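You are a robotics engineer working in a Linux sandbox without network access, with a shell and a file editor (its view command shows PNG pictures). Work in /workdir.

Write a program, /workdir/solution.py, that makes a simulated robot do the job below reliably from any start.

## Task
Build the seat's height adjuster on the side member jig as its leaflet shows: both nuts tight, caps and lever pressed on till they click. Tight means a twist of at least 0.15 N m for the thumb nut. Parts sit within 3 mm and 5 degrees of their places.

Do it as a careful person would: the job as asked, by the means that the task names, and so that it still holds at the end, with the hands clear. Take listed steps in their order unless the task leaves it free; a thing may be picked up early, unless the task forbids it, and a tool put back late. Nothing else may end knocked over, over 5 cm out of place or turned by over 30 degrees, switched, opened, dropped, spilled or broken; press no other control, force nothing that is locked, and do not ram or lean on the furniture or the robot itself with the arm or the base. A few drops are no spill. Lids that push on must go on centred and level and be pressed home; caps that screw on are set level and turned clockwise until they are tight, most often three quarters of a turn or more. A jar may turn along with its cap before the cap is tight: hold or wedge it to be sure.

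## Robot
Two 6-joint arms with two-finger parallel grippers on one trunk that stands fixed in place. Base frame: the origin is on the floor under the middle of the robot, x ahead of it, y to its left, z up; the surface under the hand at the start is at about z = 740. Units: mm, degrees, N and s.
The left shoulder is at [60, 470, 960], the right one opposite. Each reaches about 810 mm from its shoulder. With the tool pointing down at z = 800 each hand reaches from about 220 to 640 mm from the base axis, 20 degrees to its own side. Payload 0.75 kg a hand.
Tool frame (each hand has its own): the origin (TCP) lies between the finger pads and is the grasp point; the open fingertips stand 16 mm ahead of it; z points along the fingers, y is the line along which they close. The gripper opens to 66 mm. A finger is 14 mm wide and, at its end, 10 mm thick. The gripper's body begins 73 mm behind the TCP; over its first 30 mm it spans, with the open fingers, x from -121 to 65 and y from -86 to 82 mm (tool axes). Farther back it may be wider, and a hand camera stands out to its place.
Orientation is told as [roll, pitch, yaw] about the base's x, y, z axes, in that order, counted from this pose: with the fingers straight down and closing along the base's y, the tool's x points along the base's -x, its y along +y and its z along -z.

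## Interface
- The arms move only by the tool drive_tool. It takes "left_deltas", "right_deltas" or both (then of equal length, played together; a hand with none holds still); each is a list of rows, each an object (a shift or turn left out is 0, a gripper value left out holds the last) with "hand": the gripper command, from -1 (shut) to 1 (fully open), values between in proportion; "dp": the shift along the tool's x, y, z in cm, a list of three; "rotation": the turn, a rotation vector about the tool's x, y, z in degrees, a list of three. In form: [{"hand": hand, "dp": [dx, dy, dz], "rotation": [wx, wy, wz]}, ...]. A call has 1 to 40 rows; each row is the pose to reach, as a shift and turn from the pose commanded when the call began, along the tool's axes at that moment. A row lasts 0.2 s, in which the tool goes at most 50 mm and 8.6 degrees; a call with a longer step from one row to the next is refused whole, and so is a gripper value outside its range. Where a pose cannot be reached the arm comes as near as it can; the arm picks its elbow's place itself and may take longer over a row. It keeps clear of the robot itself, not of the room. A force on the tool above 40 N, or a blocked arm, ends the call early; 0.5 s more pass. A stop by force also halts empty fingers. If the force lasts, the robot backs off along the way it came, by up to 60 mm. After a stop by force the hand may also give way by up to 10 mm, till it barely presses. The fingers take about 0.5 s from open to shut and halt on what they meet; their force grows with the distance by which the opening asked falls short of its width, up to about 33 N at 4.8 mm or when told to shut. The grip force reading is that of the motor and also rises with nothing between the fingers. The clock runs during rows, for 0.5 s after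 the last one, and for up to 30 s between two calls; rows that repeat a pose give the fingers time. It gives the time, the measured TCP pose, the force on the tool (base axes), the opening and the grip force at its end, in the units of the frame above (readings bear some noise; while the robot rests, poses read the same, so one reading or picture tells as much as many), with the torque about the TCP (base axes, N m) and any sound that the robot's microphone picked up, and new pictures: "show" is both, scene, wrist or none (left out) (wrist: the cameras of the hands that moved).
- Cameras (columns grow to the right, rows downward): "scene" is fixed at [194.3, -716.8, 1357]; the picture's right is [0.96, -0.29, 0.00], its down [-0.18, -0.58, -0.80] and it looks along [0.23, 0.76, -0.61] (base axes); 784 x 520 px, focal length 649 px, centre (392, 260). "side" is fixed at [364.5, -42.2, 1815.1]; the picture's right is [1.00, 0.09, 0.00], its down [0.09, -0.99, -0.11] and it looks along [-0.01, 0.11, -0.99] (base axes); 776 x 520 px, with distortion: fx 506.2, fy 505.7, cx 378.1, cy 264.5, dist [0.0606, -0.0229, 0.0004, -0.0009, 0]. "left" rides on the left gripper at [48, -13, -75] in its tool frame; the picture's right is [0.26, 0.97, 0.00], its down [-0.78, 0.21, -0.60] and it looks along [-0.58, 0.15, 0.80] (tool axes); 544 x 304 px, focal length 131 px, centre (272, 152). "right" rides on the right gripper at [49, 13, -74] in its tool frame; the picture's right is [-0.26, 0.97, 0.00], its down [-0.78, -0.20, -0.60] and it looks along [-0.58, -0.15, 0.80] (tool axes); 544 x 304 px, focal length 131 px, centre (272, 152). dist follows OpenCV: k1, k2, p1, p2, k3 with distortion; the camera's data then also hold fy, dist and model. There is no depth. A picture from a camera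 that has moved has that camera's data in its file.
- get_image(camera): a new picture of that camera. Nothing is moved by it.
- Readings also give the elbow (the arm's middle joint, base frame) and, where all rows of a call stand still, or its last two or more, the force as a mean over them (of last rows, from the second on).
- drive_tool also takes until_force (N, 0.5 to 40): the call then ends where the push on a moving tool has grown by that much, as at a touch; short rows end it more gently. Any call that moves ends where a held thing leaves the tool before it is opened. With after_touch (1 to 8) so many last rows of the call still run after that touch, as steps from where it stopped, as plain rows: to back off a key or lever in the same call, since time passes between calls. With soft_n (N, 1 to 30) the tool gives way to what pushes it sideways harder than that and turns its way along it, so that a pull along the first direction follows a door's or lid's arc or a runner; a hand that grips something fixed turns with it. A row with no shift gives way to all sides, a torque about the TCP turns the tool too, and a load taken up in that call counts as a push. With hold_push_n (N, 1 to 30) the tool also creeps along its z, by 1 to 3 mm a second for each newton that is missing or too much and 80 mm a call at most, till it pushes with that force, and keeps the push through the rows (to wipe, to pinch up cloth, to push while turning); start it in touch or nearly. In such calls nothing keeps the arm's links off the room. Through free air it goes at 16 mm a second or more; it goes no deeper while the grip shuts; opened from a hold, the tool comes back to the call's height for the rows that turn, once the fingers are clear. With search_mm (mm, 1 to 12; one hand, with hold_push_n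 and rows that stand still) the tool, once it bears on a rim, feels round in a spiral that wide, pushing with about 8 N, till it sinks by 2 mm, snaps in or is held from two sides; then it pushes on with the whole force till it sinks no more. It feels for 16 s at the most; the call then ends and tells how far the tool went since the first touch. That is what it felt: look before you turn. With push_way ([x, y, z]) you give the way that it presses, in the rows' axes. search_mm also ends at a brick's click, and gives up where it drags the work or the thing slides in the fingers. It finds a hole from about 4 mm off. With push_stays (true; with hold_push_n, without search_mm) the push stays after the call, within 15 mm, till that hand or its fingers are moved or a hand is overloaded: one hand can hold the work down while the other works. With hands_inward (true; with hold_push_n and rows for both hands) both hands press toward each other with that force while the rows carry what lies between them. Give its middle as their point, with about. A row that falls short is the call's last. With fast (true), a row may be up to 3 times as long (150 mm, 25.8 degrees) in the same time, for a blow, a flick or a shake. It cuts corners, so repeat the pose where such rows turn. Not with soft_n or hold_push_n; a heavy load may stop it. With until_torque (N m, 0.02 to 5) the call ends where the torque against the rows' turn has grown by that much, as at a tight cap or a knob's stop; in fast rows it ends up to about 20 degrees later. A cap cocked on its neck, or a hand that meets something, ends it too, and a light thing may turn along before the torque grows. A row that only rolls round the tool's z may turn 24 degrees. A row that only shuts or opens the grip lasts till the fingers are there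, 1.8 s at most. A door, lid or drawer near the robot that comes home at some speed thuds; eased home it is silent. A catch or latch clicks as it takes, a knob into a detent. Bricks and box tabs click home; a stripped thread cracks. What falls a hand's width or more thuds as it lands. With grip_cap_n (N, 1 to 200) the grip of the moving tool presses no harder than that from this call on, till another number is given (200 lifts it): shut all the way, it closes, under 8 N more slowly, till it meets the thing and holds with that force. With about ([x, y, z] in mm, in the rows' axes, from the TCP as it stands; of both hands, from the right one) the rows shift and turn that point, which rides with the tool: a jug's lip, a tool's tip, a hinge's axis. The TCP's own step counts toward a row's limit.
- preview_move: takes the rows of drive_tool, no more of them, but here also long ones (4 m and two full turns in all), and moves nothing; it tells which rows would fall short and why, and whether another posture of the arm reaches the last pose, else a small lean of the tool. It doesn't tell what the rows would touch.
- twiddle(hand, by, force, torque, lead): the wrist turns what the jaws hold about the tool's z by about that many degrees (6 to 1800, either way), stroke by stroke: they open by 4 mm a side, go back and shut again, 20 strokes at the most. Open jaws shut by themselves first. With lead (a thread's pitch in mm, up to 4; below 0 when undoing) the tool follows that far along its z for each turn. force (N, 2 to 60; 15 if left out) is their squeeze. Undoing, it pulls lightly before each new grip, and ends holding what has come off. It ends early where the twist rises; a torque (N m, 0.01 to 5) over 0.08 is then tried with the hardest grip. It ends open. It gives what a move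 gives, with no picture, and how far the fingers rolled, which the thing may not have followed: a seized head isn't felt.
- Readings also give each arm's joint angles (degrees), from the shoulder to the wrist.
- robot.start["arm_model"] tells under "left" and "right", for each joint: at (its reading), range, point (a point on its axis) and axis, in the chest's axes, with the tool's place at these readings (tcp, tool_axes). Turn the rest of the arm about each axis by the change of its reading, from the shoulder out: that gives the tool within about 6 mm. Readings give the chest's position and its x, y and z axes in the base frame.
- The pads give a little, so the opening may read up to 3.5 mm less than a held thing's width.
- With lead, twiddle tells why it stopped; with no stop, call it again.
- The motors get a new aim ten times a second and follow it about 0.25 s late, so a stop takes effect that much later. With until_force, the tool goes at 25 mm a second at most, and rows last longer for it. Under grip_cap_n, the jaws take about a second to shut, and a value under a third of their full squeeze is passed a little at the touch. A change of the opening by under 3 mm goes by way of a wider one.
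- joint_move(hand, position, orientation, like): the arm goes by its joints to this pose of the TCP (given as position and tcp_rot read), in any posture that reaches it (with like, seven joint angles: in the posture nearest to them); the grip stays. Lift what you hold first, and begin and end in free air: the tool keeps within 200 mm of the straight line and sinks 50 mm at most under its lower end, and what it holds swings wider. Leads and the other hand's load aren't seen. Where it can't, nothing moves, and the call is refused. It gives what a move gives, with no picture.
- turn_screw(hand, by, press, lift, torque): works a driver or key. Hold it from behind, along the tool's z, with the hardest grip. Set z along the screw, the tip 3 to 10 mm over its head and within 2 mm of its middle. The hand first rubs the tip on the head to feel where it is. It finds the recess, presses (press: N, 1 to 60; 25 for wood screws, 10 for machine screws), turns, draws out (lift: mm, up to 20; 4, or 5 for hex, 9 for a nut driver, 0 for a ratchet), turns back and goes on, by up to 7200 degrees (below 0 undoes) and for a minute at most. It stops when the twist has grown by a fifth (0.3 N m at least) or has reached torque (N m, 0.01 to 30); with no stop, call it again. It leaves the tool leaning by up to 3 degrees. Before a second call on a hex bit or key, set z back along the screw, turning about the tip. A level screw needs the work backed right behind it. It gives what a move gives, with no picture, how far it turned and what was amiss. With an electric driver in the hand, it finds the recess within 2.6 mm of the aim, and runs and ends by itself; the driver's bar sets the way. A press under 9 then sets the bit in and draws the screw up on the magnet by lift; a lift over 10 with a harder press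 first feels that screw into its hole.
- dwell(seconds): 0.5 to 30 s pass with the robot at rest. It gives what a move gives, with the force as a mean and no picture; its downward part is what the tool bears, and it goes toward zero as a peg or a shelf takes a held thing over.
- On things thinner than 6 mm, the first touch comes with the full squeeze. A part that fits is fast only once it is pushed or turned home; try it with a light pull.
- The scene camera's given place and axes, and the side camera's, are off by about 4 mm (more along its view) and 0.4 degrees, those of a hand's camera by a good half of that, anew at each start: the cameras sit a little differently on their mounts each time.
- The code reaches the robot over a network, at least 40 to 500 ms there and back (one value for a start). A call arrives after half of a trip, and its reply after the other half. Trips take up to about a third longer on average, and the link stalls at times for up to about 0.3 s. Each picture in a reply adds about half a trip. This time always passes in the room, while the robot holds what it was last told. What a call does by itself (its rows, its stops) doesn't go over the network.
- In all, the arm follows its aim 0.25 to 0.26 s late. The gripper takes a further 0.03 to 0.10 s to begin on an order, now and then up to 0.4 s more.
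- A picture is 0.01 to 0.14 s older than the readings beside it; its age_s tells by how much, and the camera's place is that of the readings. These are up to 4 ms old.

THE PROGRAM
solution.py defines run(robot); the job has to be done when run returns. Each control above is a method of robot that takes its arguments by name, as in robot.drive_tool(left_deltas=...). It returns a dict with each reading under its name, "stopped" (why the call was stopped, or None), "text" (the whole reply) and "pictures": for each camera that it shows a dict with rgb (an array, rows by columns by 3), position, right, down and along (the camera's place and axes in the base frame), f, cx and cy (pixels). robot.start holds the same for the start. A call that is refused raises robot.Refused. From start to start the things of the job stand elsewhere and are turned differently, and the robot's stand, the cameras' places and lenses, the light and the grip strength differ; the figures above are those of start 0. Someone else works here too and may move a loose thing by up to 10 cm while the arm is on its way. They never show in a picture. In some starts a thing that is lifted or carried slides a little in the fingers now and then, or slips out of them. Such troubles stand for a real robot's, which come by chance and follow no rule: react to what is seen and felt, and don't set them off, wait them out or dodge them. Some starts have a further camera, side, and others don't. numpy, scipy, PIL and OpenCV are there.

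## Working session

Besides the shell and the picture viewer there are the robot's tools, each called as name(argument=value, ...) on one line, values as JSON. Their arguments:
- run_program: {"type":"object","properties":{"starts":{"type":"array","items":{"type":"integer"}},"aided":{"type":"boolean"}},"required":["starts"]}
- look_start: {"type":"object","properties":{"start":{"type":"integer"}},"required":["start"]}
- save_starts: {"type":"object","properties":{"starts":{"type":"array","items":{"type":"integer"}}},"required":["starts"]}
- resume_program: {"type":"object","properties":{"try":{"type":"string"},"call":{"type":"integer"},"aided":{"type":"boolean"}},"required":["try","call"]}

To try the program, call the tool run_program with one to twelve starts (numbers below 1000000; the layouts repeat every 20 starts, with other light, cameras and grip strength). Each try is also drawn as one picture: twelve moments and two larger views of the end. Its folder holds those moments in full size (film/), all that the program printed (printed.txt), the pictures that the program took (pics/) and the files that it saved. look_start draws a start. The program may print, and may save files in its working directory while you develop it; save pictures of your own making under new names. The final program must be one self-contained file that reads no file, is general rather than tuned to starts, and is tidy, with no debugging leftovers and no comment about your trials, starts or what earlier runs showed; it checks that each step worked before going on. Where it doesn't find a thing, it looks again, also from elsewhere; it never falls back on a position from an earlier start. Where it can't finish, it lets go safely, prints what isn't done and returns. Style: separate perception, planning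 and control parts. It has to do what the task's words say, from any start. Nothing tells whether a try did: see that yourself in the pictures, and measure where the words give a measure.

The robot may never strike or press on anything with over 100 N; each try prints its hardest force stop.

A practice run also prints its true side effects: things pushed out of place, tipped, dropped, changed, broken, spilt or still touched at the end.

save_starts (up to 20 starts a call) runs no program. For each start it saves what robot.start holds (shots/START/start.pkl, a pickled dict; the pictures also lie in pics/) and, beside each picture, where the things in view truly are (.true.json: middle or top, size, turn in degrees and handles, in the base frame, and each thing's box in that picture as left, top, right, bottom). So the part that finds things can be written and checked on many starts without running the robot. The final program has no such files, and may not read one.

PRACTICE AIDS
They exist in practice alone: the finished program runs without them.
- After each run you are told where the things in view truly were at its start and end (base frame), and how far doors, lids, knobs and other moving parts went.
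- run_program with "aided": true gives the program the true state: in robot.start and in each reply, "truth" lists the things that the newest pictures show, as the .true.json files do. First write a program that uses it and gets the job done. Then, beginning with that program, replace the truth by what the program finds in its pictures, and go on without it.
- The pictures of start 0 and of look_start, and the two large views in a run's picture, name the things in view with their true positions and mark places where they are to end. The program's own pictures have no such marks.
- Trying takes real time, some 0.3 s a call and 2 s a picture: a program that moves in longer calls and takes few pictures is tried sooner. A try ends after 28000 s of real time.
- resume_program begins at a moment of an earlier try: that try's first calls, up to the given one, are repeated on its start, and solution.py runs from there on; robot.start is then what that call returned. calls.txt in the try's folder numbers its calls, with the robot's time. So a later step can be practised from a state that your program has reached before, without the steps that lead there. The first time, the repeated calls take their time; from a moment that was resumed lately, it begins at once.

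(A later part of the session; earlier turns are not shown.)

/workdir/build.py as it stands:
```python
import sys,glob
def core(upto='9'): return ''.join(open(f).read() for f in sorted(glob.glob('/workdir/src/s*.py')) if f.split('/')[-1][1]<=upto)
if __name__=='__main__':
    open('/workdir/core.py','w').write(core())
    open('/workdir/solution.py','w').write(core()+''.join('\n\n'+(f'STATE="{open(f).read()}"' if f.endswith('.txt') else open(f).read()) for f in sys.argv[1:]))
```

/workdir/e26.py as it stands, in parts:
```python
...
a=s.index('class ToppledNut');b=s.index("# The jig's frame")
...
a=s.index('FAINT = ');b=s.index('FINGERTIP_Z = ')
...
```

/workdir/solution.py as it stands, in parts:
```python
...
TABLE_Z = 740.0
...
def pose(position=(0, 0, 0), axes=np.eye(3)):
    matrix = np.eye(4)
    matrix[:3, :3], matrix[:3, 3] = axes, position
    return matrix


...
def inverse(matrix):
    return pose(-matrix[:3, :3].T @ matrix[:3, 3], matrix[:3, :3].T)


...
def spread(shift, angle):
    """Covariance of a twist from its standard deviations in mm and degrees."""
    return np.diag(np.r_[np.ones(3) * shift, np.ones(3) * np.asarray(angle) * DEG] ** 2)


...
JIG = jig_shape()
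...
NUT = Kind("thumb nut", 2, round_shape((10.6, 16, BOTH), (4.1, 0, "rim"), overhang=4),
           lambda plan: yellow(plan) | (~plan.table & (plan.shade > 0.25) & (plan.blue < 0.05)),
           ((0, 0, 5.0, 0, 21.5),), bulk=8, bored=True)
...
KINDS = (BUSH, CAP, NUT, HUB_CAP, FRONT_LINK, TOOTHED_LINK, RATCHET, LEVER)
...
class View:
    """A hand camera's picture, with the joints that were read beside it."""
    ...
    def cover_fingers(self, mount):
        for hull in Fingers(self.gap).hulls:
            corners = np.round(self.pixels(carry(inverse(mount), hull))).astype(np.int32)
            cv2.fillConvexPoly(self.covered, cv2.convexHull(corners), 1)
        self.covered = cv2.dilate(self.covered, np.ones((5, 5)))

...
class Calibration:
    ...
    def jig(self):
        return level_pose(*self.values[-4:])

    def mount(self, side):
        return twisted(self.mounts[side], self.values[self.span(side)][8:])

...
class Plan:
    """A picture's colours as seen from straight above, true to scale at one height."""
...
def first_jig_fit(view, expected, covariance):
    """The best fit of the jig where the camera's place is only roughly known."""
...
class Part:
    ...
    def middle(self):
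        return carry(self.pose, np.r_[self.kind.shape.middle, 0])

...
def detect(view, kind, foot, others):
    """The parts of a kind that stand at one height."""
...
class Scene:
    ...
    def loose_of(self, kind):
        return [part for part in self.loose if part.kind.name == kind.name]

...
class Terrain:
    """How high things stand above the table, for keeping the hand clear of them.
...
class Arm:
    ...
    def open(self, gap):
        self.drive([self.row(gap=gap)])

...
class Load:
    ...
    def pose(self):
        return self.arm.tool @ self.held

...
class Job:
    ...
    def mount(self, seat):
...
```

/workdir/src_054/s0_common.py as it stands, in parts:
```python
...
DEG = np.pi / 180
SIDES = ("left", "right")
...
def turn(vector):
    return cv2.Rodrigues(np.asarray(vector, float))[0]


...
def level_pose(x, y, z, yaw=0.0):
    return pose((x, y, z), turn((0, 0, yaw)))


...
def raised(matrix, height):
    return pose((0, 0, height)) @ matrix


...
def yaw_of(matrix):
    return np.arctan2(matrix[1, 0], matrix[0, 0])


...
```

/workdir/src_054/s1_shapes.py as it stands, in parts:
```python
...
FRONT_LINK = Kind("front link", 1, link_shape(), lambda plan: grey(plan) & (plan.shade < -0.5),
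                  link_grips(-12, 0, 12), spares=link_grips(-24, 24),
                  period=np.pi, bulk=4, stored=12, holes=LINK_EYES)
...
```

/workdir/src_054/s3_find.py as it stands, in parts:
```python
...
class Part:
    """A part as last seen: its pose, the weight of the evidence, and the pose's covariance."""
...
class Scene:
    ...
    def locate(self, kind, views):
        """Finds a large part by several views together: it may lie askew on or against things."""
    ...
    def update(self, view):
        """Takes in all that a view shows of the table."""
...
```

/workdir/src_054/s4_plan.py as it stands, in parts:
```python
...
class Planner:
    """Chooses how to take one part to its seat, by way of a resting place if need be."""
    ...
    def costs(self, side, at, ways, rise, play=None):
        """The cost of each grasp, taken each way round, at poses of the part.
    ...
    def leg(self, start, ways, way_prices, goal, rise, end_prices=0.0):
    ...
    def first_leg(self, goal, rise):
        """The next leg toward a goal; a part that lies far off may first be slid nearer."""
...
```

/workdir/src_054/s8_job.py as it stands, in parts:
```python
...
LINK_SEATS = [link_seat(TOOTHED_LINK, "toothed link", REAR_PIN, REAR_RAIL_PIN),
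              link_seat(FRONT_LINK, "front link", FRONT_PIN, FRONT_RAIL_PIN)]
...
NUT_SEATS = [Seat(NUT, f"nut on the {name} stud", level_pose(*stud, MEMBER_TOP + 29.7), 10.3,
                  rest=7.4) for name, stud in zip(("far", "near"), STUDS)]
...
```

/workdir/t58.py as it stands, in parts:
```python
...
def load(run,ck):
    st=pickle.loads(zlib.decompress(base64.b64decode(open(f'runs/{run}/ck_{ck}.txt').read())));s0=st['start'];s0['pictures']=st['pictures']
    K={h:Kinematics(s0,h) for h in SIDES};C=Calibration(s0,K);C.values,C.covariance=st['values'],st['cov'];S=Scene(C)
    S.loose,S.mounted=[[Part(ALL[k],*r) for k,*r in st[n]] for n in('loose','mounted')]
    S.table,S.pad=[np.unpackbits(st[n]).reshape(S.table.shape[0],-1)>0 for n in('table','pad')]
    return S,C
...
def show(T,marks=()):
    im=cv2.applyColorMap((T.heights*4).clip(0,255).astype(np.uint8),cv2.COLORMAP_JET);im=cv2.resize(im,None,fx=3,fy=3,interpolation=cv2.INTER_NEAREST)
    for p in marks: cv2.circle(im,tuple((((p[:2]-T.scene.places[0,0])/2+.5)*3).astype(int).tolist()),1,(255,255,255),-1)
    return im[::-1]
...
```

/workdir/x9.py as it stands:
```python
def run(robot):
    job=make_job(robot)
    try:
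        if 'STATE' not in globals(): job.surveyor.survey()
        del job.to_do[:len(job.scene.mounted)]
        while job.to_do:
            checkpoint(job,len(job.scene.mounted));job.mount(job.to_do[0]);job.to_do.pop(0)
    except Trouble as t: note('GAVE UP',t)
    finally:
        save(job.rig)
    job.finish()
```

```bash
cd /workdir && ls runs/054_start596 | head -20; sed -n 590,600p runs/054_start596/calls.txt | cut -c1-400; cat runs/054_start596/pics/600_right.json; cat t58.py; grep -n "class View" -A75 src/s2_vision.py | head -130; grep -n "def look" -A14 src/s5_control.py; grep -n "def place_camera" -A12 src/*.py
```

```text
calls.txt
film
film.png
pics
printed.txt
solution.py
590 1189.5 s drive_tool
591 1189.9 s get_image
592 1194.9 s drive_tool
593 1195.3 s get_image
594 1198.6 s drive_tool
595 1199.0 s get_image
596 1201.2 s drive_tool
597 1201.6 s get_image
598 1231.2 s drive_tool
599 1233.2 s drive_tool
600 1235.5 s drive_tool
{"position": [318.6, -53.1, 913.7], "right": [-0.002, -0.9998, 0.0189], "down": [-0.7441, 0.0141, 0.668], "along": [-0.6681, -0.0128, -0.7439], "f": 130.8, "cx": 272.0, "cy": 152.0, "age_s": 0.045}from dv import *
import base64,zlib
ALL=KINDS+(LYING_NUT,UPTURNED_NUT,HEELED_NUT,LYING_CAP,UPTURNED_CAP,UPTURNED_BUSH)
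def load(run,ck):
    st=pickle.loads(zlib.decompress(base64.b64decode(open(f'runs/{run}/ck_{ck}.txt').read())));s0=st['start'];s0['pictures']=st['pictures']
    K={h:Kinematics(s0,h) for h in SIDES};C=Calibration(s0,K);C.values,C.covariance=st['values'],st['cov'];S=Scene(C)
    S.loose,S.mounted=[[Part(ALL[k],*r) for k,*r in st[n]] for n in('loose','mounted')]
    S.table,S.pad=[np.unpackbits(st[n]).reshape(S.table.shape[0],-1)>0 for n in('table','pad')]
    return S,C
def tl(T): return int(round(np.degrees(np.arccos(-T[2,2]))))
def show(T,marks=()):
    im=cv2.applyColorMap((T.heights*4).clip(0,255).astype(np.uint8),cv2.COLORMAP_JET);im=cv2.resize(im,None,fx=3,fy=3,interpolation=cv2.INTER_NEAREST)
    for p in marks: cv2.circle(im,tuple((((p[:2]-T.scene.places[0,0])/2+.5)*3).astype(int).tolist()),1,(255,255,255),-1)
    return im[::-1]
if __name__=='__main__':
    S,C=load(sys.argv[1],2);p=S.loose_of(TOOTHED_LINK)[0];P=Planner(S,p);goal=C.jig@LINK_SEATS[0].pose
    print(C.values[:6]/DEG,C.values[14:20]/DEG,p.pose[:3,3],C.jig[:3,3])
    for sl in(np.eye(4),)+p.kind.slides:
        r=p.pose@sl;T=Planner(S,p,p.kind.tugs)
        print(P.terrain.leaves_room(p.kind.shape,r),'tug',T.level_leg(p.pose,r,15).cost,'free',T.costs('left',r,T.spins,15).min(),'bar',P.costs('left',r,P.ways,15,15).min(),'free',P.costs('left',r,P.ways,15).min(),'lift',P.lifting(r,goal,22.7).cost)
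    cv2.imwrite('v/a.png',show(P.terrain,carry(p.pose,p.kind.shape.points))[400:1200])
17:class View:
18-    """A hand camera's picture, with the joints that were read beside it."""
19-    EDGE_NOISE = 0.6
20-
21-    def __init__(self, picture, side, joints, gap):
22-        self.rgb, self.side, self.joints, self.gap = picture["rgb"], side, joints, gap
23-        self.focal = picture["f"]
24-        self.centre = np.array([picture["cx"], picture["cy"]]) - 0.5
25-        red, green, blue = np.moveaxis(self.rgb.astype(np.float32), 2, 0)
26-        self.channels = np.dstack([0.3 * red + 0.59 * green + 0.11 * blue,
27-                                   0.7 * (red - green), 0.5 * (blue - green)])
28-        self.covered = np.zeros(self.rgb.shape[:2], np.uint8)
29-        self.camera = None
30-
31-    @cached_property
32-    def colours(self):
33-        """Logarithms relative to the green table's: shade, and tints toward red and blue."""
34-        red, green, blue = np.moveaxis(np.log(self.rgb.astype(np.float32) + 4), 2, 0)
35-        colours = np.dstack([green, red - green, blue - green])
36-        samples = colours[::3, ::3][(self.covered[::3, ::3] == 0) & (green[::3, ::3] > 4)]
37-        greenness = -samples[:, 1] - samples[:, 2]
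38-        table = (greenness > 0.18) & (greenness < 0.5) & (samples[:, 1] < 0.08)
39-        return colours - np.median(samples[table] if table.any() else samples, axis=0)
40-
41-    @cached_property
42-    def brass(self):
43-        """This view with only the outlines of yellow things, without their glints."""
44-        yellowness = np.clip(-self.colours[..., 2], 0.15, 0.45).astype(np.float32)
45-        yellowness = cv2.morphologyEx(yellowness, cv2.MORPH_CLOSE, np.ones((3, 3)))
46-        view = copy(self)
47-        view.channels = np.dstack([133 * cv2.GaussianBlur(yellowness, (0, 0), 0.7)] * 3)
48-        return view
49-
50-    def colours_at(self, pixels):
51-        columns, rows = np.moveaxis(pixels.astype(np.float32), 2, 0)
52-        return cv2.remap(self.colours, columns, rows, cv2.INTER_LINEAR)
53-
54-    def pixels(self, points):
55-        return self.focal * points[..., :2] / np.maximum(points[..., 2:], 3) + self.centre
56-
57-    def cover_fingers(self, mount):
58-        for hull in Fingers(self.gap).hulls:
59-            corners = np.round(self.pixels(carry(inverse(mount), hull))).astype(np.int32)
60-            cv2.fillConvexPoly(self.covered, cv2.convexHull(corners), 1)
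61-        self.covered = cv2.dilate(self.covered, np.ones((5, 5)))
62-
63-    def shows(self, points):
64-        """Which points of the camera's frame lie in the picture and beside the fingers."""
65-        size = np.array(self.covered.shape[::-1])
66-        places = np.round(self.pixels(points)).astype(int)
67-        inside = (points[..., 2] > 10) & ((places > 2) & (places < size - 3)).all(-1)
68-        places = places.clip(0, size - 1)
69-        return inside & (self.covered[places[..., 1], places[..., 0]] == 0)
70-
71-    def nearest_edges(self, places, normals, reach):
72-        """The way along each normal to the likeliest edge, and whether there is one."""
73-        steps = np.arange(-reach - 1, reach + 1.01, 0.5)
74-        profile = 0
75-        for aside in (-1, 0, 1):
76-            line = (places + aside * normals[:, ::-1] * (-1, 1))[:, None]
77-            line = (line + normals[:, None] * steps[:, None]).astype(np.float32)
78-            profile = profile + cv2.remap(self.channels, line[..., 0], line[..., 1],
79-                                          cv2.INTER_CUBIC, borderMode=cv2.BORDER_REPLICATE) / 3
80-        slope = np.linalg.norm(profile[:, 2:] - profile[:, :-2], axis=2)
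81-        before, here, after, steps = slope[:, :-2], slope[:, 1:-1], slope[:, 2:], steps[2:-2]
82-        score = np.minimum(here, 40) ** 0.7 * np.exp(-0.5 * (steps / (0.6 * reach)) ** 2)
83-        score *= (here >= after) & (here > before) & (here > 4)
84-        best = (np.arange(len(places)), score.argmax(1))
85-        bend = np.minimum(before[best] - 2 * here[best] + after[best], -1e-6)
86-        return steps[best[1]] + 0.25 * (before[best] - after[best]) / bend, score[best] > 0
87-
88-    def visible(self, shape, at, others=()):
89-        if isinstance(shape, Fingers):
90-            return np.ones(len(shape.points), bool)
91-        keep = self.shows(points := carry(at, shape.points))
92-        for other, other_at in [(shape, at), *others]:
89:    def look(self):
90-        """A view taken with the arm at rest."""
91-        for _ in range(4):
92-            picture = self.rig.picture(self.side)
93-            lens = carry(read_pose(self.rig.reply, self.side), self.lens)
94-            note('   drift', np.linalg.norm(picture["position"] - lens))
95-            if np.linalg.norm(picture["position"] - lens) < 1:
96-                break
97-            self.rig.call("dwell", seconds=0.6)
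98-        view = View(picture, self.side, self.joints, self.gap)
99-        view.cover_fingers(self.calibration.mount(self.side))
100-        self.calibration.place_camera(view)
101-        return view
102-
103-    # ---- friction
src/s2_vision.py:171:    def place_camera(self, view):
src/s2_vision.py-172-        """Gives a view its camera's pose, as far as it is known now."""
src/s2_vision.py-173-        view.camera = self.tool(view.side, view.joints) @ self.mount(view.side)
src/s2_vision.py-174-        return view.camera
src/s2_vision.py-175-
src/s2_vision.py-176-    def readings(self, side, tool):
src/s2_vision.py-177-        """The joint readings at which the tool truly has this pose."""
src/s2_vision.py-178-        wanted = joints = self.kinematics[side].joints(tool)
src/s2_vision.py-179-        for _ in range(2):
src/s2_vision.py-180-            joints = joints + wanted - self.true_joints(side, joints)
src/s2_vision.py-181-        return joints
src/s2_vision.py-182-
src/s2_vision.py-183-    def predict(self, side, joints=None):
```

```bash
cd /workdir && grep -n "FRONT_LINK = " -B22 -A10 src/s1_shapes.py; grep -n "class Kind" -A50 src/s1_shapes.py; ls runs/041_start524 runs/046_start536 | head -80; cat dev.py | head -80
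```

```text
228-        return self.tipping > 120 * DEG
229-
230-    @cached_property
231-    def spins(self):
232-        """The turns about its upright axis that leave it looking the same."""
233-        return np.array([level_pose(0, 0, 0, yaw) for yaw in
234-                         np.arange(0, 2 * np.pi - 0.01, self.period or 15 * DEG)])
235-
236-
237-BUSH = Kind("pivot bush", 2,
238-            round_shape((12, 2.3, "rim"), (8, 9, BOTH), (7, 10, ""), (5.25, 0, "rim")),
239-            lambda plan: (abs(plan.blue) < 0.08) & (plan.red > 0.08) & (plan.red < 0.35),
240-            ((0, 0, 3.7, 0, 16),), bulk=3)
241-CAP = Kind("retaining cap", 4, round_shape((11.8, 12.5, BOTH), (10, 14, "rim")),
242-           lambda plan: (plan.red > 0.45) & (plan.blue > -0.35), ((0, 0, 4.0, 0, 24),),
243-           pushes=((0, 0, 14, 0, 0),), bored=False)
244-NUT = Kind("thumb nut", 2, round_shape((10.6, 16, BOTH), (4.1, 0, "rim"), overhang=4),
245-           lambda plan: yellow(plan) | (~plan.table & (plan.shade > 0.25) & (plan.blue < 0.05)),
246-           ((0, 0, 5.0, 0, 21.5),), bulk=8, bored=True)
247-HUB_CAP = Kind("hub cap", 1, round_shape((12.8, 12.3, BOTH), (11, 14, "rim")),
248-               lambda plan: grey(plan) & (plan.shade > -0.35), ((0, 0, 6.5, 0, 26),),
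249-               pushes=((0, 0, 14, 0, 0),))
250:FRONT_LINK = Kind("front link", 1, link_shape(), lambda plan: grey(plan) & (plan.shade < -0.5),
251-                  link_grips(-12, 0, 12), spares=link_grips(-24, 24),
252-                  period=np.pi, bulk=4, stored=12, holes=LINK_EYES)
253-TOOTHED_LINK = Kind(
254-    "toothed link", 1,
255-    link_shape((hull(disc(-49.8, 0, 15.6), disc(-49.8, 0, 49.5, -131, -84)), 6, BOTH),
256-               (np.vstack([(-49.8, 0), disc(-49.8, 0, 52, -131, -84)]), 6, "")),
257-    yellow, link_grips(-20, -10), spares=link_grips(0, 12, 24), tugs=sector_grips(21, 35.5),
258-    slides=(level_pose(-13, -27, 0, 20 * DEG), level_pose(-8, -19, 0, 14 * DEG),
259-            level_pose(0, -38, 0), level_pose(0, -28, 0)),
260-    period=2 * np.pi, bulk=4, stored=12, balance=(-22, -8), holes=LINK_EYES)
199:class Kind:
200-    """A kind of part. Its frame lies at its foot."""
201-    name: str
202-    count: int
203-    shape: Shape
204-    colour: object          # picks its cells from a Plan
205-    grips: tuple            # (x, y, height of the fingertips, degrees of the hand's yaw, width)
206-    period: float = 0.0     # the turn after which it looks the same; 0 if it is round
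207-    bulk: float = 7.0       # the height at which its outline shows best
208-    stored: float = 0.0     # how far above the table it is laid out
209-    balance: tuple = (0, 0)  # where its weight acts
210-    holes: tuple = ((0, 0, 0),)
211-    pushes: tuple = ()      # like grips: where the fingertips press it home
212-    sag: float = 0.0        # how far its weight may draw the arm down
213-    spares: tuple = ()      # less sure grips, for when there is no room or reach for the others
214-    tugs: tuple = ()        # grips that would not bear it, but serve to slide it within reach
215-    slides: tuple = ()      # the steps by which it can slide and stay on its pad's two ribs
216-    bored: bool = None      # whether its top is open, where that tells how it lies
217-    righted: object = None  # for a toppled part: the kind that tipping it back about y makes of it
218-    tipping: float = 90 * DEG   # and by how much
219-
220-    @property
221-    def large(self):
222-        """Whether it can lie askew across other things, rather than topple."""
223-        return self.shape.radius > 30
224-
225-    @property
226-    def tumbles(self):
227-        """Whether it has to be tipped farther than a hand can lean."""
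228-        return self.tipping > 120 * DEG
229-
230-    @cached_property
231-    def spins(self):
232-        """The turns about its upright axis that leave it looking the same."""
233-        return np.array([level_pose(0, 0, 0, yaw) for yaw in
234-                         np.arange(0, 2 * np.pi - 0.01, self.period or 15 * DEG)])
235-
236-
237-BUSH = Kind("pivot bush", 2,
238-            round_shape((12, 2.3, "rim"), (8, 9, BOTH), (7, 10, ""), (5.25, 0, "rim")),
239-            lambda plan: (abs(plan.blue) < 0.08) & (plan.red > 0.08) & (plan.red < 0.35),
240-            ((0, 0, 3.7, 0, 16),), bulk=3)
241-CAP = Kind("retaining cap", 4, round_shape((11.8, 12.5, BOTH), (10, 14, "rim")),
242-           lambda plan: (plan.red > 0.45) & (plan.blue > -0.35), ((0, 0, 4.0, 0, 24),),
243-           pushes=((0, 0, 14, 0, 0),), bored=False)
244-NUT = Kind("thumb nut", 2, round_shape((10.6, 16, BOTH), (4.1, 0, "rim"), overhang=4),
245-           lambda plan: yellow(plan) | (~plan.table & (plan.shade > 0.25) & (plan.blue < 0.05)),
246-           ((0, 0, 5.0, 0, 21.5),), bulk=8, bored=True)
247-HUB_CAP = Kind("hub cap", 1, round_shape((12.8, 12.3, BOTH), (11, 14, "rim")),
248-               lambda plan: grey(plan) & (plan.shade > -0.35), ((0, 0, 6.5, 0, 26),),
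249-               pushes=((0, 0, 14, 0, 0),))
runs/041_start524:
calls.txt
ck_0.txt
ck_1.txt
ck_10.txt
ck_11.txt
ck_12.txt
ck_2.txt
ck_3.txt
ck_4.txt
ck_5.txt
ck_6.txt
ck_7.txt
ck_8.txt
ck_9.txt
film
film.png
log.pkl
notes.txt
pics
printed.txt
solution.py

runs/046_start536:
calls.txt
ck_0.txt
ck_1.txt
ck_10.txt
ck_11.txt
ck_12.txt
ck_2.txt
ck_3.txt
ck_4.txt
ck_5.txt
ck_6.txt
ck_7.txt
ck_8.txt
ck_9.txt
film
film.png
log.pkl
notes.txt
pics
printed.txt
solution.py
# ---- development hooks
import pickle as _pickle, time as _time
ALL=KINDS+(LYING_NUT,UPTURNED_NUT,HEELED_NUT,LYING_CAP,UPTURNED_CAP,UPTURNED_BUSH)
def kind_no(k): return [each.shape for each in ALL].index(k.shape)
LOG=[];_T0=_time.time()
def note(*a):
    with open('notes.txt','a') as f: print(len(LOG),*[np.round(x,2) if isinstance(x,(np.ndarray,float,np.floating)) else x for x in a],file=f)
np.set_printoptions(precision=2,suppress=True,linewidth=200)
_call=Rig.call;NCALL=[0]
def _logged(self,control,**k):
    r=_call(self,control,**k);NCALL[0]+=1
    LOG.append(dict(kind='call',n=NCALL[0],control=control,args=k,reply={a:b for a,b in r.items() if a not in('pictures',)}));return r
Rig.call=_logged
_look=Arm.look
def _looked(self):
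    v=_look(self);v.index=len(LOG)
    LOG.append(dict(kind='view',n=NCALL[0],side=self.side,picture=dict(rgb=v.rgb,f=v.focal,cx=v.centre[0]+.5,cy=v.centre[1]+.5),joints=v.joints,gap=v.gap,camera=v.camera,values=self.calibration.values.copy()));return v
Arm.look=_looked
_pic=Rig.picture
def _counted(self,side): NCALL[0]+=1;return _pic(self,side)
Rig.picture=_counted
def save(rig):
    st=dict(rig.robot.start);st['pictures']={k:{a:b for a,b in p.items() if a!='rgb'} for k,p in st.get('pictures',{}).items()}
    for e in LOG:
        if e['kind']=='view' and e['picture']['rgb'].ndim==3: e['picture']=dict(e['picture'],rgb=cv2.imencode('.png',e['picture']['rgb'])[1].ravel())
    _pickle.dump(dict(log=LOG,start=st,values=rig.calibration.values,sightings=rig.calibration.sightings),open('log.pkl','wb'));note('wall',_time.time()-_T0,'t',rig.reply['t'])
_track=Scene.track
def _tracked(self,part,view,*a):
    p0=part.pose.copy();t=Part(part.kind,p0,1,part.doubt.copy());t.loosen(.3,.1);ag,sh,at,_=t.fit(view,self.things(part),*a);ok=_track(self,part,view,*a);d=twist_between(p0,at)
    LOG[view.index].setdefault('parts',[]).append((kind_no(part.kind),inverse(view.camera)@at))
    note('  track',view.index,part.kind.name,ok,ag,sh,d[:3],d[3:]/DEG,'z',at[2,3]-TABLE_Z,'gap',view.gap);return ok
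Scene.track=_tracked
import base64 as _b64,zlib as _zl
def checkpoint(job,tag):
    C=job.rig.calibration;S=job.scene;pp=lambda L:[(kind_no(p.kind),p.pose,p.weight,p.doubt) for p in L]
    st=dict(call=NCALL[0],start={k:v for k,v in START[0].items() if k!='pictures'},pictures={h:{a:b for a,b in START[0]['pictures'][h].items() if a!='rgb'} for h in SIDES},active=job.rig.active.side,values=C.values,cov=C.covariance,sightings=C.sightings,loose=pp(S.loose),mounted=pp(S.mounted),table=np.packbits(S.table),pad=np.packbits(S.pad),arms={h:(a.command,a.parked) for h,a in job.rig.arms.items()})
    open(f'ck_{tag}.txt','w').write(_b64.b64encode(_zl.compress(_pickle.dumps(st))).decode());note('CHECKPOINT',tag,'call',NCALL[0])
START=[None]
class _Resumed:
    def __init__(s,robot,start): s._r=robot;s.start=start
    def __getattr__(s,k): return getattr(s._r,k)
def make_job(robot):
    if 'STATE' not in globals(): START[0]=robot.start;return Job(robot)
    st=_pickle.loads(_zl.decompress(_b64.b64decode(STATE)));s0=START[0]=st['start']
    s0['pictures']=st['pictures']
    job=Job(_Resumed(robot,s0));job.rig.reply=robot.start if 'left_position' in robot.start else robot.dwell(seconds=.5)
    C=job.rig.calibration;S=job.scene;C.values,C.covariance,C.sightings=st['values'],st['cov'],st['sightings'];NCALL[0]=st['call']
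    S.loose,S.mounted=[[Part(ALL[k],*r) for k,*r in st[n]] for n in('loose','mounted')]
    S.table,S.pad=[np.pad(u:=np.unpackbits(st[n]).reshape(S.table.shape[0],-1)>0,((0,0),(S.table.shape[1]-u.shape[1],0))) for n in('table','pad')]
    job.rig.active=job.rig.arms[st['active']]
    for h,a in job.rig.arms.items(): a.command,a.parked=st['arms'][h]
    return job
def extra(r): return [l for l in r['text'].split('\n') if not l.startswith(('t:','left_','right_','chest','left joints','right joints'))]
```

```bash
cd /workdir && cat dv.py; python3 build.py dev.py x9.py && cp final_054.py solution.py && cat > t70.py <<'E'
from t58 import *
import json,glob
def views(run,lo,hi,C,fix=True):
    out=[]
    for f in sorted(glob.glob(f'runs/{run}/pics/*.png')):
        n=int(f.split('/')[-1][:3])
        if not lo<=n<=hi or not('left' in f or 'right' in f): continue
        j=json.load(open(f[:-4]+'.json'));j['rgb']=cv2.imread(f)[...,::-1].copy();side='left' if 'left' in f else 'right'
        v=View(j,side,None,66.);v.cover_fingers(C.mount(side));v.n=n
        v.camera=pose(j['position'],np.array([j['right'],j['down'],j['along']]).T)
        v.raw=v.camera.copy();v.ag=0
        if fix:
            best=None
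            for r in ((16,12,10,8,6,4,3,2,1.5),(8,6,4,3,2,1.5)):
                cam=inverse(inverse(v.camera)@C.jig)
                fit=v.fit(JIG,inverse(v.camera)@C.jig,spread(12,2),r)
                if best is None or fit.agreement>best.agreement: best=fit
            if best.agreement<.7:
                o=first_jig_fit(v,inverse(v.camera)@C.jig,spread(20,3))
                if o.agreement>best.agreement and o.seen>100: best=o
            v.ag=best.agreement;v.seen=best.seen
            if best.agreement>.6: v.camera=C.jig@inverse(best.pose)
        out.append(v)
    return out
if __name__=='__main__':
    S,C=load('046_start536',10);print(C.jig[:3,3],[(p.kind.name,p.middle.round()) for p in S.loose])
    vs=views('054_start596',590,635,C)
    p=[p for p in S.loose_of(NUT)]
    ims=[show(Terrain(S))[900:1300,:500]]
    for v in vs:
        before=S.table.copy()
        pl=Plan(v,TABLE_Z,S.AREA,S.CELL);t=cv2.morphologyEx((pl.valid&pl.table&(pl.slant<2.2)).astype(np.uint8),cv2.MORPH_OPEN,np.ones((3,3)))>0
        ph=t&(S.places[...,0]<262)
        print(v.n,round(v.ag,2),'floor cells',ph.sum(),S.places[ph].min(0) if ph.any() else '',S.places[ph].max(0) if ph.any() else '', [(k.name,q.middle.round(),round(q.weight,2)) for k in KINDS for q in detect(v,k,TABLE_Z,[(JIG,C.jig)]) if np.linalg.norm(q.middle[:2]-(293,-55))<60])
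E
timeout 200 python3 t70.py
```

```text
# offline helpers
import build,pickle,sys
if open('/workdir/core.py').read()!=build.core(): open('/workdir/core.py','w').write(build.core())
from core import *
from mont import mont
np.set_printoptions(precision=2,suppress=True,linewidth=200)
def shot(s): return pickle.load(open(f'/workdir/shots/{s}/start.pkl','rb'))
def mkview(rep,h,K): return View(rep['pictures'][h],h,K[h].joints(read_pose(rep,h)),rep[h+'_finger_gap'])
def draw(v,items=(),s=3,crop=None,cover=False,gamma=1):
    im=(255*(v.rgb[:,:,::-1]/255.)**gamma).astype(np.uint8)
    if cover: im=im.copy(); im[v.covered>0,0]=150
    im=cv2.resize(im,None,fx=s,fy=s,interpolation=cv2.INTER_CUBIC)
    for i,(sh,at,*o) in enumerate(items):
        P=carry(at,sh.points[v.visible(sh,at,*o)])
        for u in v.pixels(P): cv2.circle(im,tuple(np.round(((u+.5)*s-.5)*16).astype(int).tolist()),14,[(0,255,255),(255,0,255),(255,255,0)][i%3],-1,cv2.LINE_AA,4)
    return im if crop is None else im[int(max(0,crop[1])*s):int(crop[3]*s),int(max(0,crop[0])*s):int(crop[2]*s)]
def getrun(name):
    d=pickle.load(open(f'/workdir/runs/{name}/log.pkl','rb'));st=d['start']
    K={h:Kinematics(st,h) for h in SIDES};C=Calibration(st,K);C.values=d['values'];C.sightings=d['sightings'];V={}
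    for i,e in enumerate(d['log']):
        if e['kind']=='view':
            if e['picture']['rgb'].ndim==1: e['picture']['rgb']=cv2.imdecode(e['picture']['rgb'],1)
            v=View(e['picture'],e['side'],e['joints'],e['gap']);m=C.mount(v.side);v.cover_fingers(m);v.camera=C.tool(v.side,v.joints)@m;v.e=e;V[i]=v
    return d,C,V
def around(v,p,r=60,s=4,items=(),gamma=.8):
    u=v.pixels(carry(inverse(v.camera),np.array([p],float)))[0];return draw(v,items,s,(u[0]-r,u[1]-r*.75,u[0]+r,u[1]+r*.75),gamma=gamma)
def refit(C,V,fingers=True):
    C.sightings=[];K=C.kinematics
    for h in SIDES:
        for v in [v for v in V.values() if v.side==h and v.gap>60][:3]:
            at,cov=C.expect(h);f=v.fit(Fingers(v.gap),at,cov,(8,6,4,3,2,1.5))
            if f.agreement>.85:C.sightings.append((h,None,f.pose,np.linalg.solve(np.eye(6)+f.information@C.wobble(h,f.pose),f.information),f.pull*0))
    fits=[]
    for v in V.values():
        at,cov=C.expect(v.side,v.joints);f=v.fit(JIG,at,C.wobble(v.side,at)*25,(3,2,1.5))
        if f.agreement>.7 and f.seen>60: fits.append((v,f))
    for v,f in fits:
        blur=np.eye(6)+f.information@C.wobble(v.side,f.pose);C.sightings.append((v.side,v.joints,f.pose,np.linalg.solve(blur,f.information),np.linalg.solve(blur,f.pull)))
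    for _ in range(4): C.add(v.side,v.joints,Fit(f.pose))
    for v in V.values(): v.camera=C.tool(v.side,v.joints)@C.mount(v.side)
def ortho(v,T,z,x0,x1,y0,y1,res=.2,grid=10):
    x,y=np.meshgrid(np.arange(x0,x1,res),np.arange(y1,y0,-res));u=v.pixels(carry(inverse(v.camera)@T,np.dstack([x,y,0*x+z]))).astype(np.float32)
    im=cv2.remap((255*(v.rgb[:,:,::-1]/255.)**.8).astype(np.uint8),u[...,0],u[...,1],cv2.INTER_CUBIC)
    for a in range(int(np.ceil(x0/grid))*grid,x1,grid):
        for b in range(int(np.ceil(y0/grid))*grid,y1,grid): cv2.circle(im,(int((a-x0)/res),int((y1-b)/res)),2 if a==0 or b==0 else 1,(0,0,255),-1)
    return im
[414.52  10.52 740.07] [('thumb nut', array([ 301., -216.,  740.])), ('hub cap', array([ 336., -333.,  740.])), ('height lever', array([ 432., -328.,  740.]))]
590 0.49 floor cells 0   []
593 0.77 floor cells 0   [('thumb nut', array([288., -54., 740.]), np.float64(0.89))]
600 0.91 floor cells 3506 [ 180. -376.] [260. 264.] []
602 0.92 floor cells 3698 [ 180. -374.] [260. 274.] []
604 0.93 floor cells 3571 [ 180. -374.] [260. 270.] []
606 0.93 floor cells 3473 [ 192. -376.] [260. 270.] []
614 0.7 floor cells 0   [('thumb nut', array([288., -54., 740.]), np.float64(0.8))]
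616 0.71 floor cells 9 [182.  14.] [186.  18.] [('thumb nut', array([287., -54., 740.]), np.float64(0.72))]
618 0.74 floor cells 9 [ 190. -110.] [ 194. -106.] [('thumb nut', array([288., -54., 740.]), np.float64(0.57))]
621 0.73 floor cells 0   [('thumb nut', array([288., -54., 740.]), np.float64(0.81))]
623 0.76 floor cells 0   []
627 0.72 floor cells 0   [('thumb nut', array([288., -54., 740.]), np.float64(0.95))]
629 0.71 floor cells 12 [184.  22.] [188.  28.] [('thumb nut', array([287., -54., 740.]), np.float64(0.74))]
631 0.71 floor cells 0   [('thumb nut', array([288., -54., 740.]), np.float64(0.57))]
633 0.74 floor cells 0   [('thumb nut', array([288., -54., 740.]), np.float64(0.86))]
635 0.77 floor cells 0   []
```

```bash
cd /workdir && sleep 4; cat > t71.py <<'E'
from t70 import *
S,C=load('041_start524',3);print(C.jig[:3,3],[(p.kind.name,p.middle.round()) for p in S.loose],S.pad.sum())
goal=C.jig@LINK_SEATS[1].pose
p=S.loose_of(FRONT_LINK)[0];print(p.pose.round(2));L=Planner(S,p).first_leg(goal,22.7);print('known',L.cost,L.side,tl(L.picking),L.picking[:3,3])
for dz in(-3,-2,-1,0,1,2,3,6):
    q=Part(FRONT_LINK,raised(p.pose,dz));S.loose.remove(p);S.loose.append(q);L=Planner(S,q).first_leg(goal,22.7);print(dz,L.cost,L.side);S.loose.remove(q);S.loose.append(p)
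S.loose.remove(p)
for lo,hi in((183,194),(195,206)):
    vs=views('054_start584',lo,hi,C);print([(v.n,round(v.ag,2)) for v in vs])
    for v in vs: print(v.n,[(q.middle.round(1),round(q.weight,2)) for h in(0,12) for q in detect(v,FRONT_LINK,TABLE_Z+h,[(JIG,C.jig)])])
    for v in vs: S.update(v)
    print('updated',[(q.middle.round(1),q.weight) for q in S.loose_of(FRONT_LINK)])
    S.locate(FRONT_LINK,vs)
    for q in S.loose_of(FRONT_LINK):
        L=Planner(S,q).first_leg(goal,22.7);print('located',q.middle.round(1),q.pose[2,:2]/DEG,L.cost,L.side);S.loose.remove(q)
E
timeout 280 python3 t71.py
```

```text
[ 418.35 -192.2   739.99] [('retaining cap', array([527., 148., 740.])), ('retaining cap', array([368.,  36., 740.])), ('thumb nut', array([ 308., -106.,  740.])), ('retaining cap', array([400., 128., 740.])), ('hub cap', array([ 419., -394.,  740.])), ('ratchet unit', array([ 587., -351.,  740.])), ('thumb nut', array([ 359., -373.,  740.])), ('height lever', array([ 470., -499.,  740.])), ('retaining cap', array([326.,  96., 740.])), ('front link', array([573.,  21., 752.]))] 7176
[[ -0.08  -1.     0.   572.68]
 [  1.    -0.08  -0.    21.48]
 [  0.    -0.     1.   752.07]
 [  0.     0.     0.     1.  ]]
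known 18.945800592839593 left 44 [20.27 -0.   16.51]
-3 18.9799230623578 left
-2 18.968330310915686 left
-1 18.95695646297483 left
0 18.945800592839593 left
1 18.934861794442114 left
2 18.924139181384266 left
3 18.913631886979196 left
6 inf left
[(183, np.float64(0.9)), (185, np.float64(0.59)), (187, np.float64(0.98)), (190, np.float64(0.75)), (192, np.float64(0.83))]
183 [(array([571.9,  16.2, 751.7]), np.float64(0.42))]
185 [(array([562. ,  22.1, 752. ]), np.float64(0.48))]
187 []
190 []
192 []Traceback (most recent call last):
  File "/workdir/t71.py", line 11, in <module>
    for v in vs: S.update(v)
                 ~~~~~~~~^^^
  File "/workdir/core.py", line 1049, in update
    self.review(part, view)
    ~~~~~~~~~~~^^^^^^^^^^^^
  File "/workdir/core.py", line 1039, in review
    note('   review', part.kind.name, agreement, part.coloured(view))
    ^^^^
NameError: name 'note' is not defined. Did you mean: 'None'?
```

```bash
cd /workdir && sed -i 's/^import json,glob/import json,glob,core\ncore.note=lambda *a:None/' t70.py && cat > t72.py <<'E'
from t70 import *
S,C=load('041_start524',3)
goal=C.jig@LINK_SEATS[1].pose
p=S.loose_of(FRONT_LINK)[0];S.loose.remove(p)
def why(at,tag):
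    q=Part(FRONT_LINK,at);S.loose.append(q);P=Planner(S,q);L=P.leg(at,P.ways,P.way_prices,goal,22.7)
    print(tag,'leg',round(L.cost,1),[(h,np.isfinite(P.costs(h,at,P.ways,15)).sum(),np.isfinite(P.costs(h,at,P.ways,15,15)).sum(),P.costs(h,at,P.ways,15,15).min().round(1)) for h in SIDES]);S.loose.remove(q)
for d in((0,0,0),(0,0,6),(4,0,0),(8,0,0),(0,-4,0),(0,-8,0),(0,4,0),(0,0,-6),(0,0,-9)): why(pose(d)@p.pose,d)
for r in((0,4,0),(0,-4,0),(8,0,0),(-8,0,0),(0,0,4),(0,0,-4),(0,0,180)): why(p.pose@pose(axes=turn(np.array(r)*DEG)),r)
for lo,hi in((183,194),(195,206)):
    vs=views('054_start584',lo,hi,C);print([(v.n,round(v.ag,2)) for v in vs])
    for v in vs: S.update(v)
    print('updated',[(q.middle.round(1),q.weight) for q in S.loose_of(FRONT_LINK)])
    S.locate(FRONT_LINK,vs)
    for q in S.loose_of(FRONT_LINK):
        S.loose.remove(q);print('located',q.middle.round(1),q.pose[2,:2]/DEG,yaw_of(q.pose)/DEG);why(q.pose,'')
E
timeout 280 python3 t72.py
```

```text
(0, 0, 0) leg inf [('left', np.int64(133), np.int64(126), np.float64(3.9)), ('right', np.int64(0), np.int64(0), np.float64(inf))]
(0, 0, 6) leg inf [('left', np.int64(142), np.int64(0), np.float64(inf)), ('right', np.int64(0), np.int64(0), np.float64(inf))]
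(4, 0, 0) leg inf [('left', np.int64(109), np.int64(103), np.float64(4.2)), ('right', np.int64(0), np.int64(0), np.float64(inf))]
(8, 0, 0) leg inf [('left', np.int64(93), np.int64(89), np.float64(4.5)), ('right', np.int64(0), np.int64(0), np.float64(inf))]
(0, -4, 0) leg inf [('left', np.int64(116), np.int64(112), np.float64(4.1)), ('right', np.int64(0), np.int64(0), np.float64(inf))]
(0, -8, 0) leg inf [('left', np.int64(100), np.int64(96), np.float64(4.3)), ('right', np.int64(0), np.int64(0), np.float64(inf))]
(0, 4, 0) leg inf [('left', np.int64(146), np.int64(134), np.float64(3.7)), ('right', np.int64(0), np.int64(0), np.float64(inf))]
(0, 0, -6) leg inf [('left', np.int64(122), np.int64(15), np.float64(6.1)), ('right', np.int64(0), np.int64(0), np.float64(inf))]
(0, 0, -9) leg inf [('left', np.int64(115), np.int64(0), np.float64(inf)), ('right', np.int64(0), np.int64(0), np.float64(inf))]
(0, 4, 0) leg inf [('left', np.int64(174), np.int64(164), np.float64(3.4)), ('right', np.int64(0), np.int64(0), np.float64(inf))]
(0, -4, 0) leg inf [('left', np.int64(98), np.int64(94), np.float64(4.5)), ('right', np.int64(0), np.int64(0), np.float64(inf))]
(8, 0, 0) leg inf [('left', np.int64(37), np.int64(36), np.float64(5.9)), ('right', np.int64(0), np.int64(0), np.float64(inf))]
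(-8, 0, 0) leg 39.3 [('left', np.int64(281), np.int64(230), np.float64(2.5)), ('right', np.int64(25), np.int64(16), np.float64(6.0))]
(0, 0, 4) leg inf [('left', np.int64(162), np.int64(154), np.float64(3.5)), ('right', np.int64(0), np.int64(0), np.float64(inf))]
(0, 0, -4) leg inf [('left', np.int64(98), np.int64(92), np.float64(4.4)), ('right', np.int64(4), np.int64(4), np.float64(19.8))]
(0, 0, 180) leg inf [('left', np.int64(133), np.int64(126), np.float64(3.9)), ('right', np.int64(0), np.int64(0), np.float64(inf))]
[(183, np.float64(0.9)), (185, np.float64(0.59)), (187, np.float64(0.98)), (190, np.float64(0.75)), (192, np.float64(0.83))]
updated [(array([562. ,  22.1, 752. ]), np.float64(0.4769619321622035))]
[(197, np.float64(0.92)), (199, np.float64(0.61)), (201, np.float64(0.97)), (204, np.float64(0.79)), (206, np.float64(0.85))]
updated [(array([572.5,  16.9, 751.7]), np.float64(0.41695496068635196))]
```

```bash
cd /workdir && cat > t73.py <<'E'
from t70 import *
S,C=load('046_start536',10)
S.loose=[p for p in S.loose if p.kind is not NUT];p=Part(NUT,level_pose(289,-54,740));S.loose.append(p)
goal=C.jig@NUT_SEATS[1].pose
ims=[show(Terrain(S,p))[800:1450,:500]]
print('before',Planner(S,p).first_leg(goal,15.3).cost)
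for v in views('054_start596',590,635,C):
    if np.linalg.norm(v.camera[:3,3]-v.raw[:3,3])>25 or 600<=v.n<=606: v.camera=v.raw
    pl=Plan(v,TABLE_Z,S.AREA,S.CELL);t=cv2.morphologyEx((pl.valid&pl.table&(pl.slant<2.2)).astype(np.uint8),cv2.MORPH_OPEN,np.ones((3,3)))>0
    S.table|=t;ph=t&(S.places[...,0]<255)
    print(v.n,ph.sum(),S.places[ph].min(0) if ph.any() else '',S.places[ph].max(0) if ph.any() else '')
    if v.n in(606,635):
        print(Planner(S,p).first_leg(goal,15.3).cost);ims.append(show(Terrain(S,p))[800:1450,:500])
cv2.imwrite('v/a.png',np.hstack(ims))
E
timeout 200 python3 t73.py
```

```text
before 2.464887416020683
590 0  
593 0  
600 218 [ 180. -236.] [254. -14.]
602 210 [ 186. -244.] [252. -18.]
604 109 [180. -44.] [254. -20.]
606 53 [180. -50.] [200. -38.]
4.3142085941592905
614 0  
616 9 [182.  14.] [186.  18.]
618 9 [ 190. -110.] [ 194. -106.]
621 0  
623 0  
627 0  
629 12 [184.  22.] [188.  28.]
631 0  
633 0  
635 0  
11.270049920447981
```

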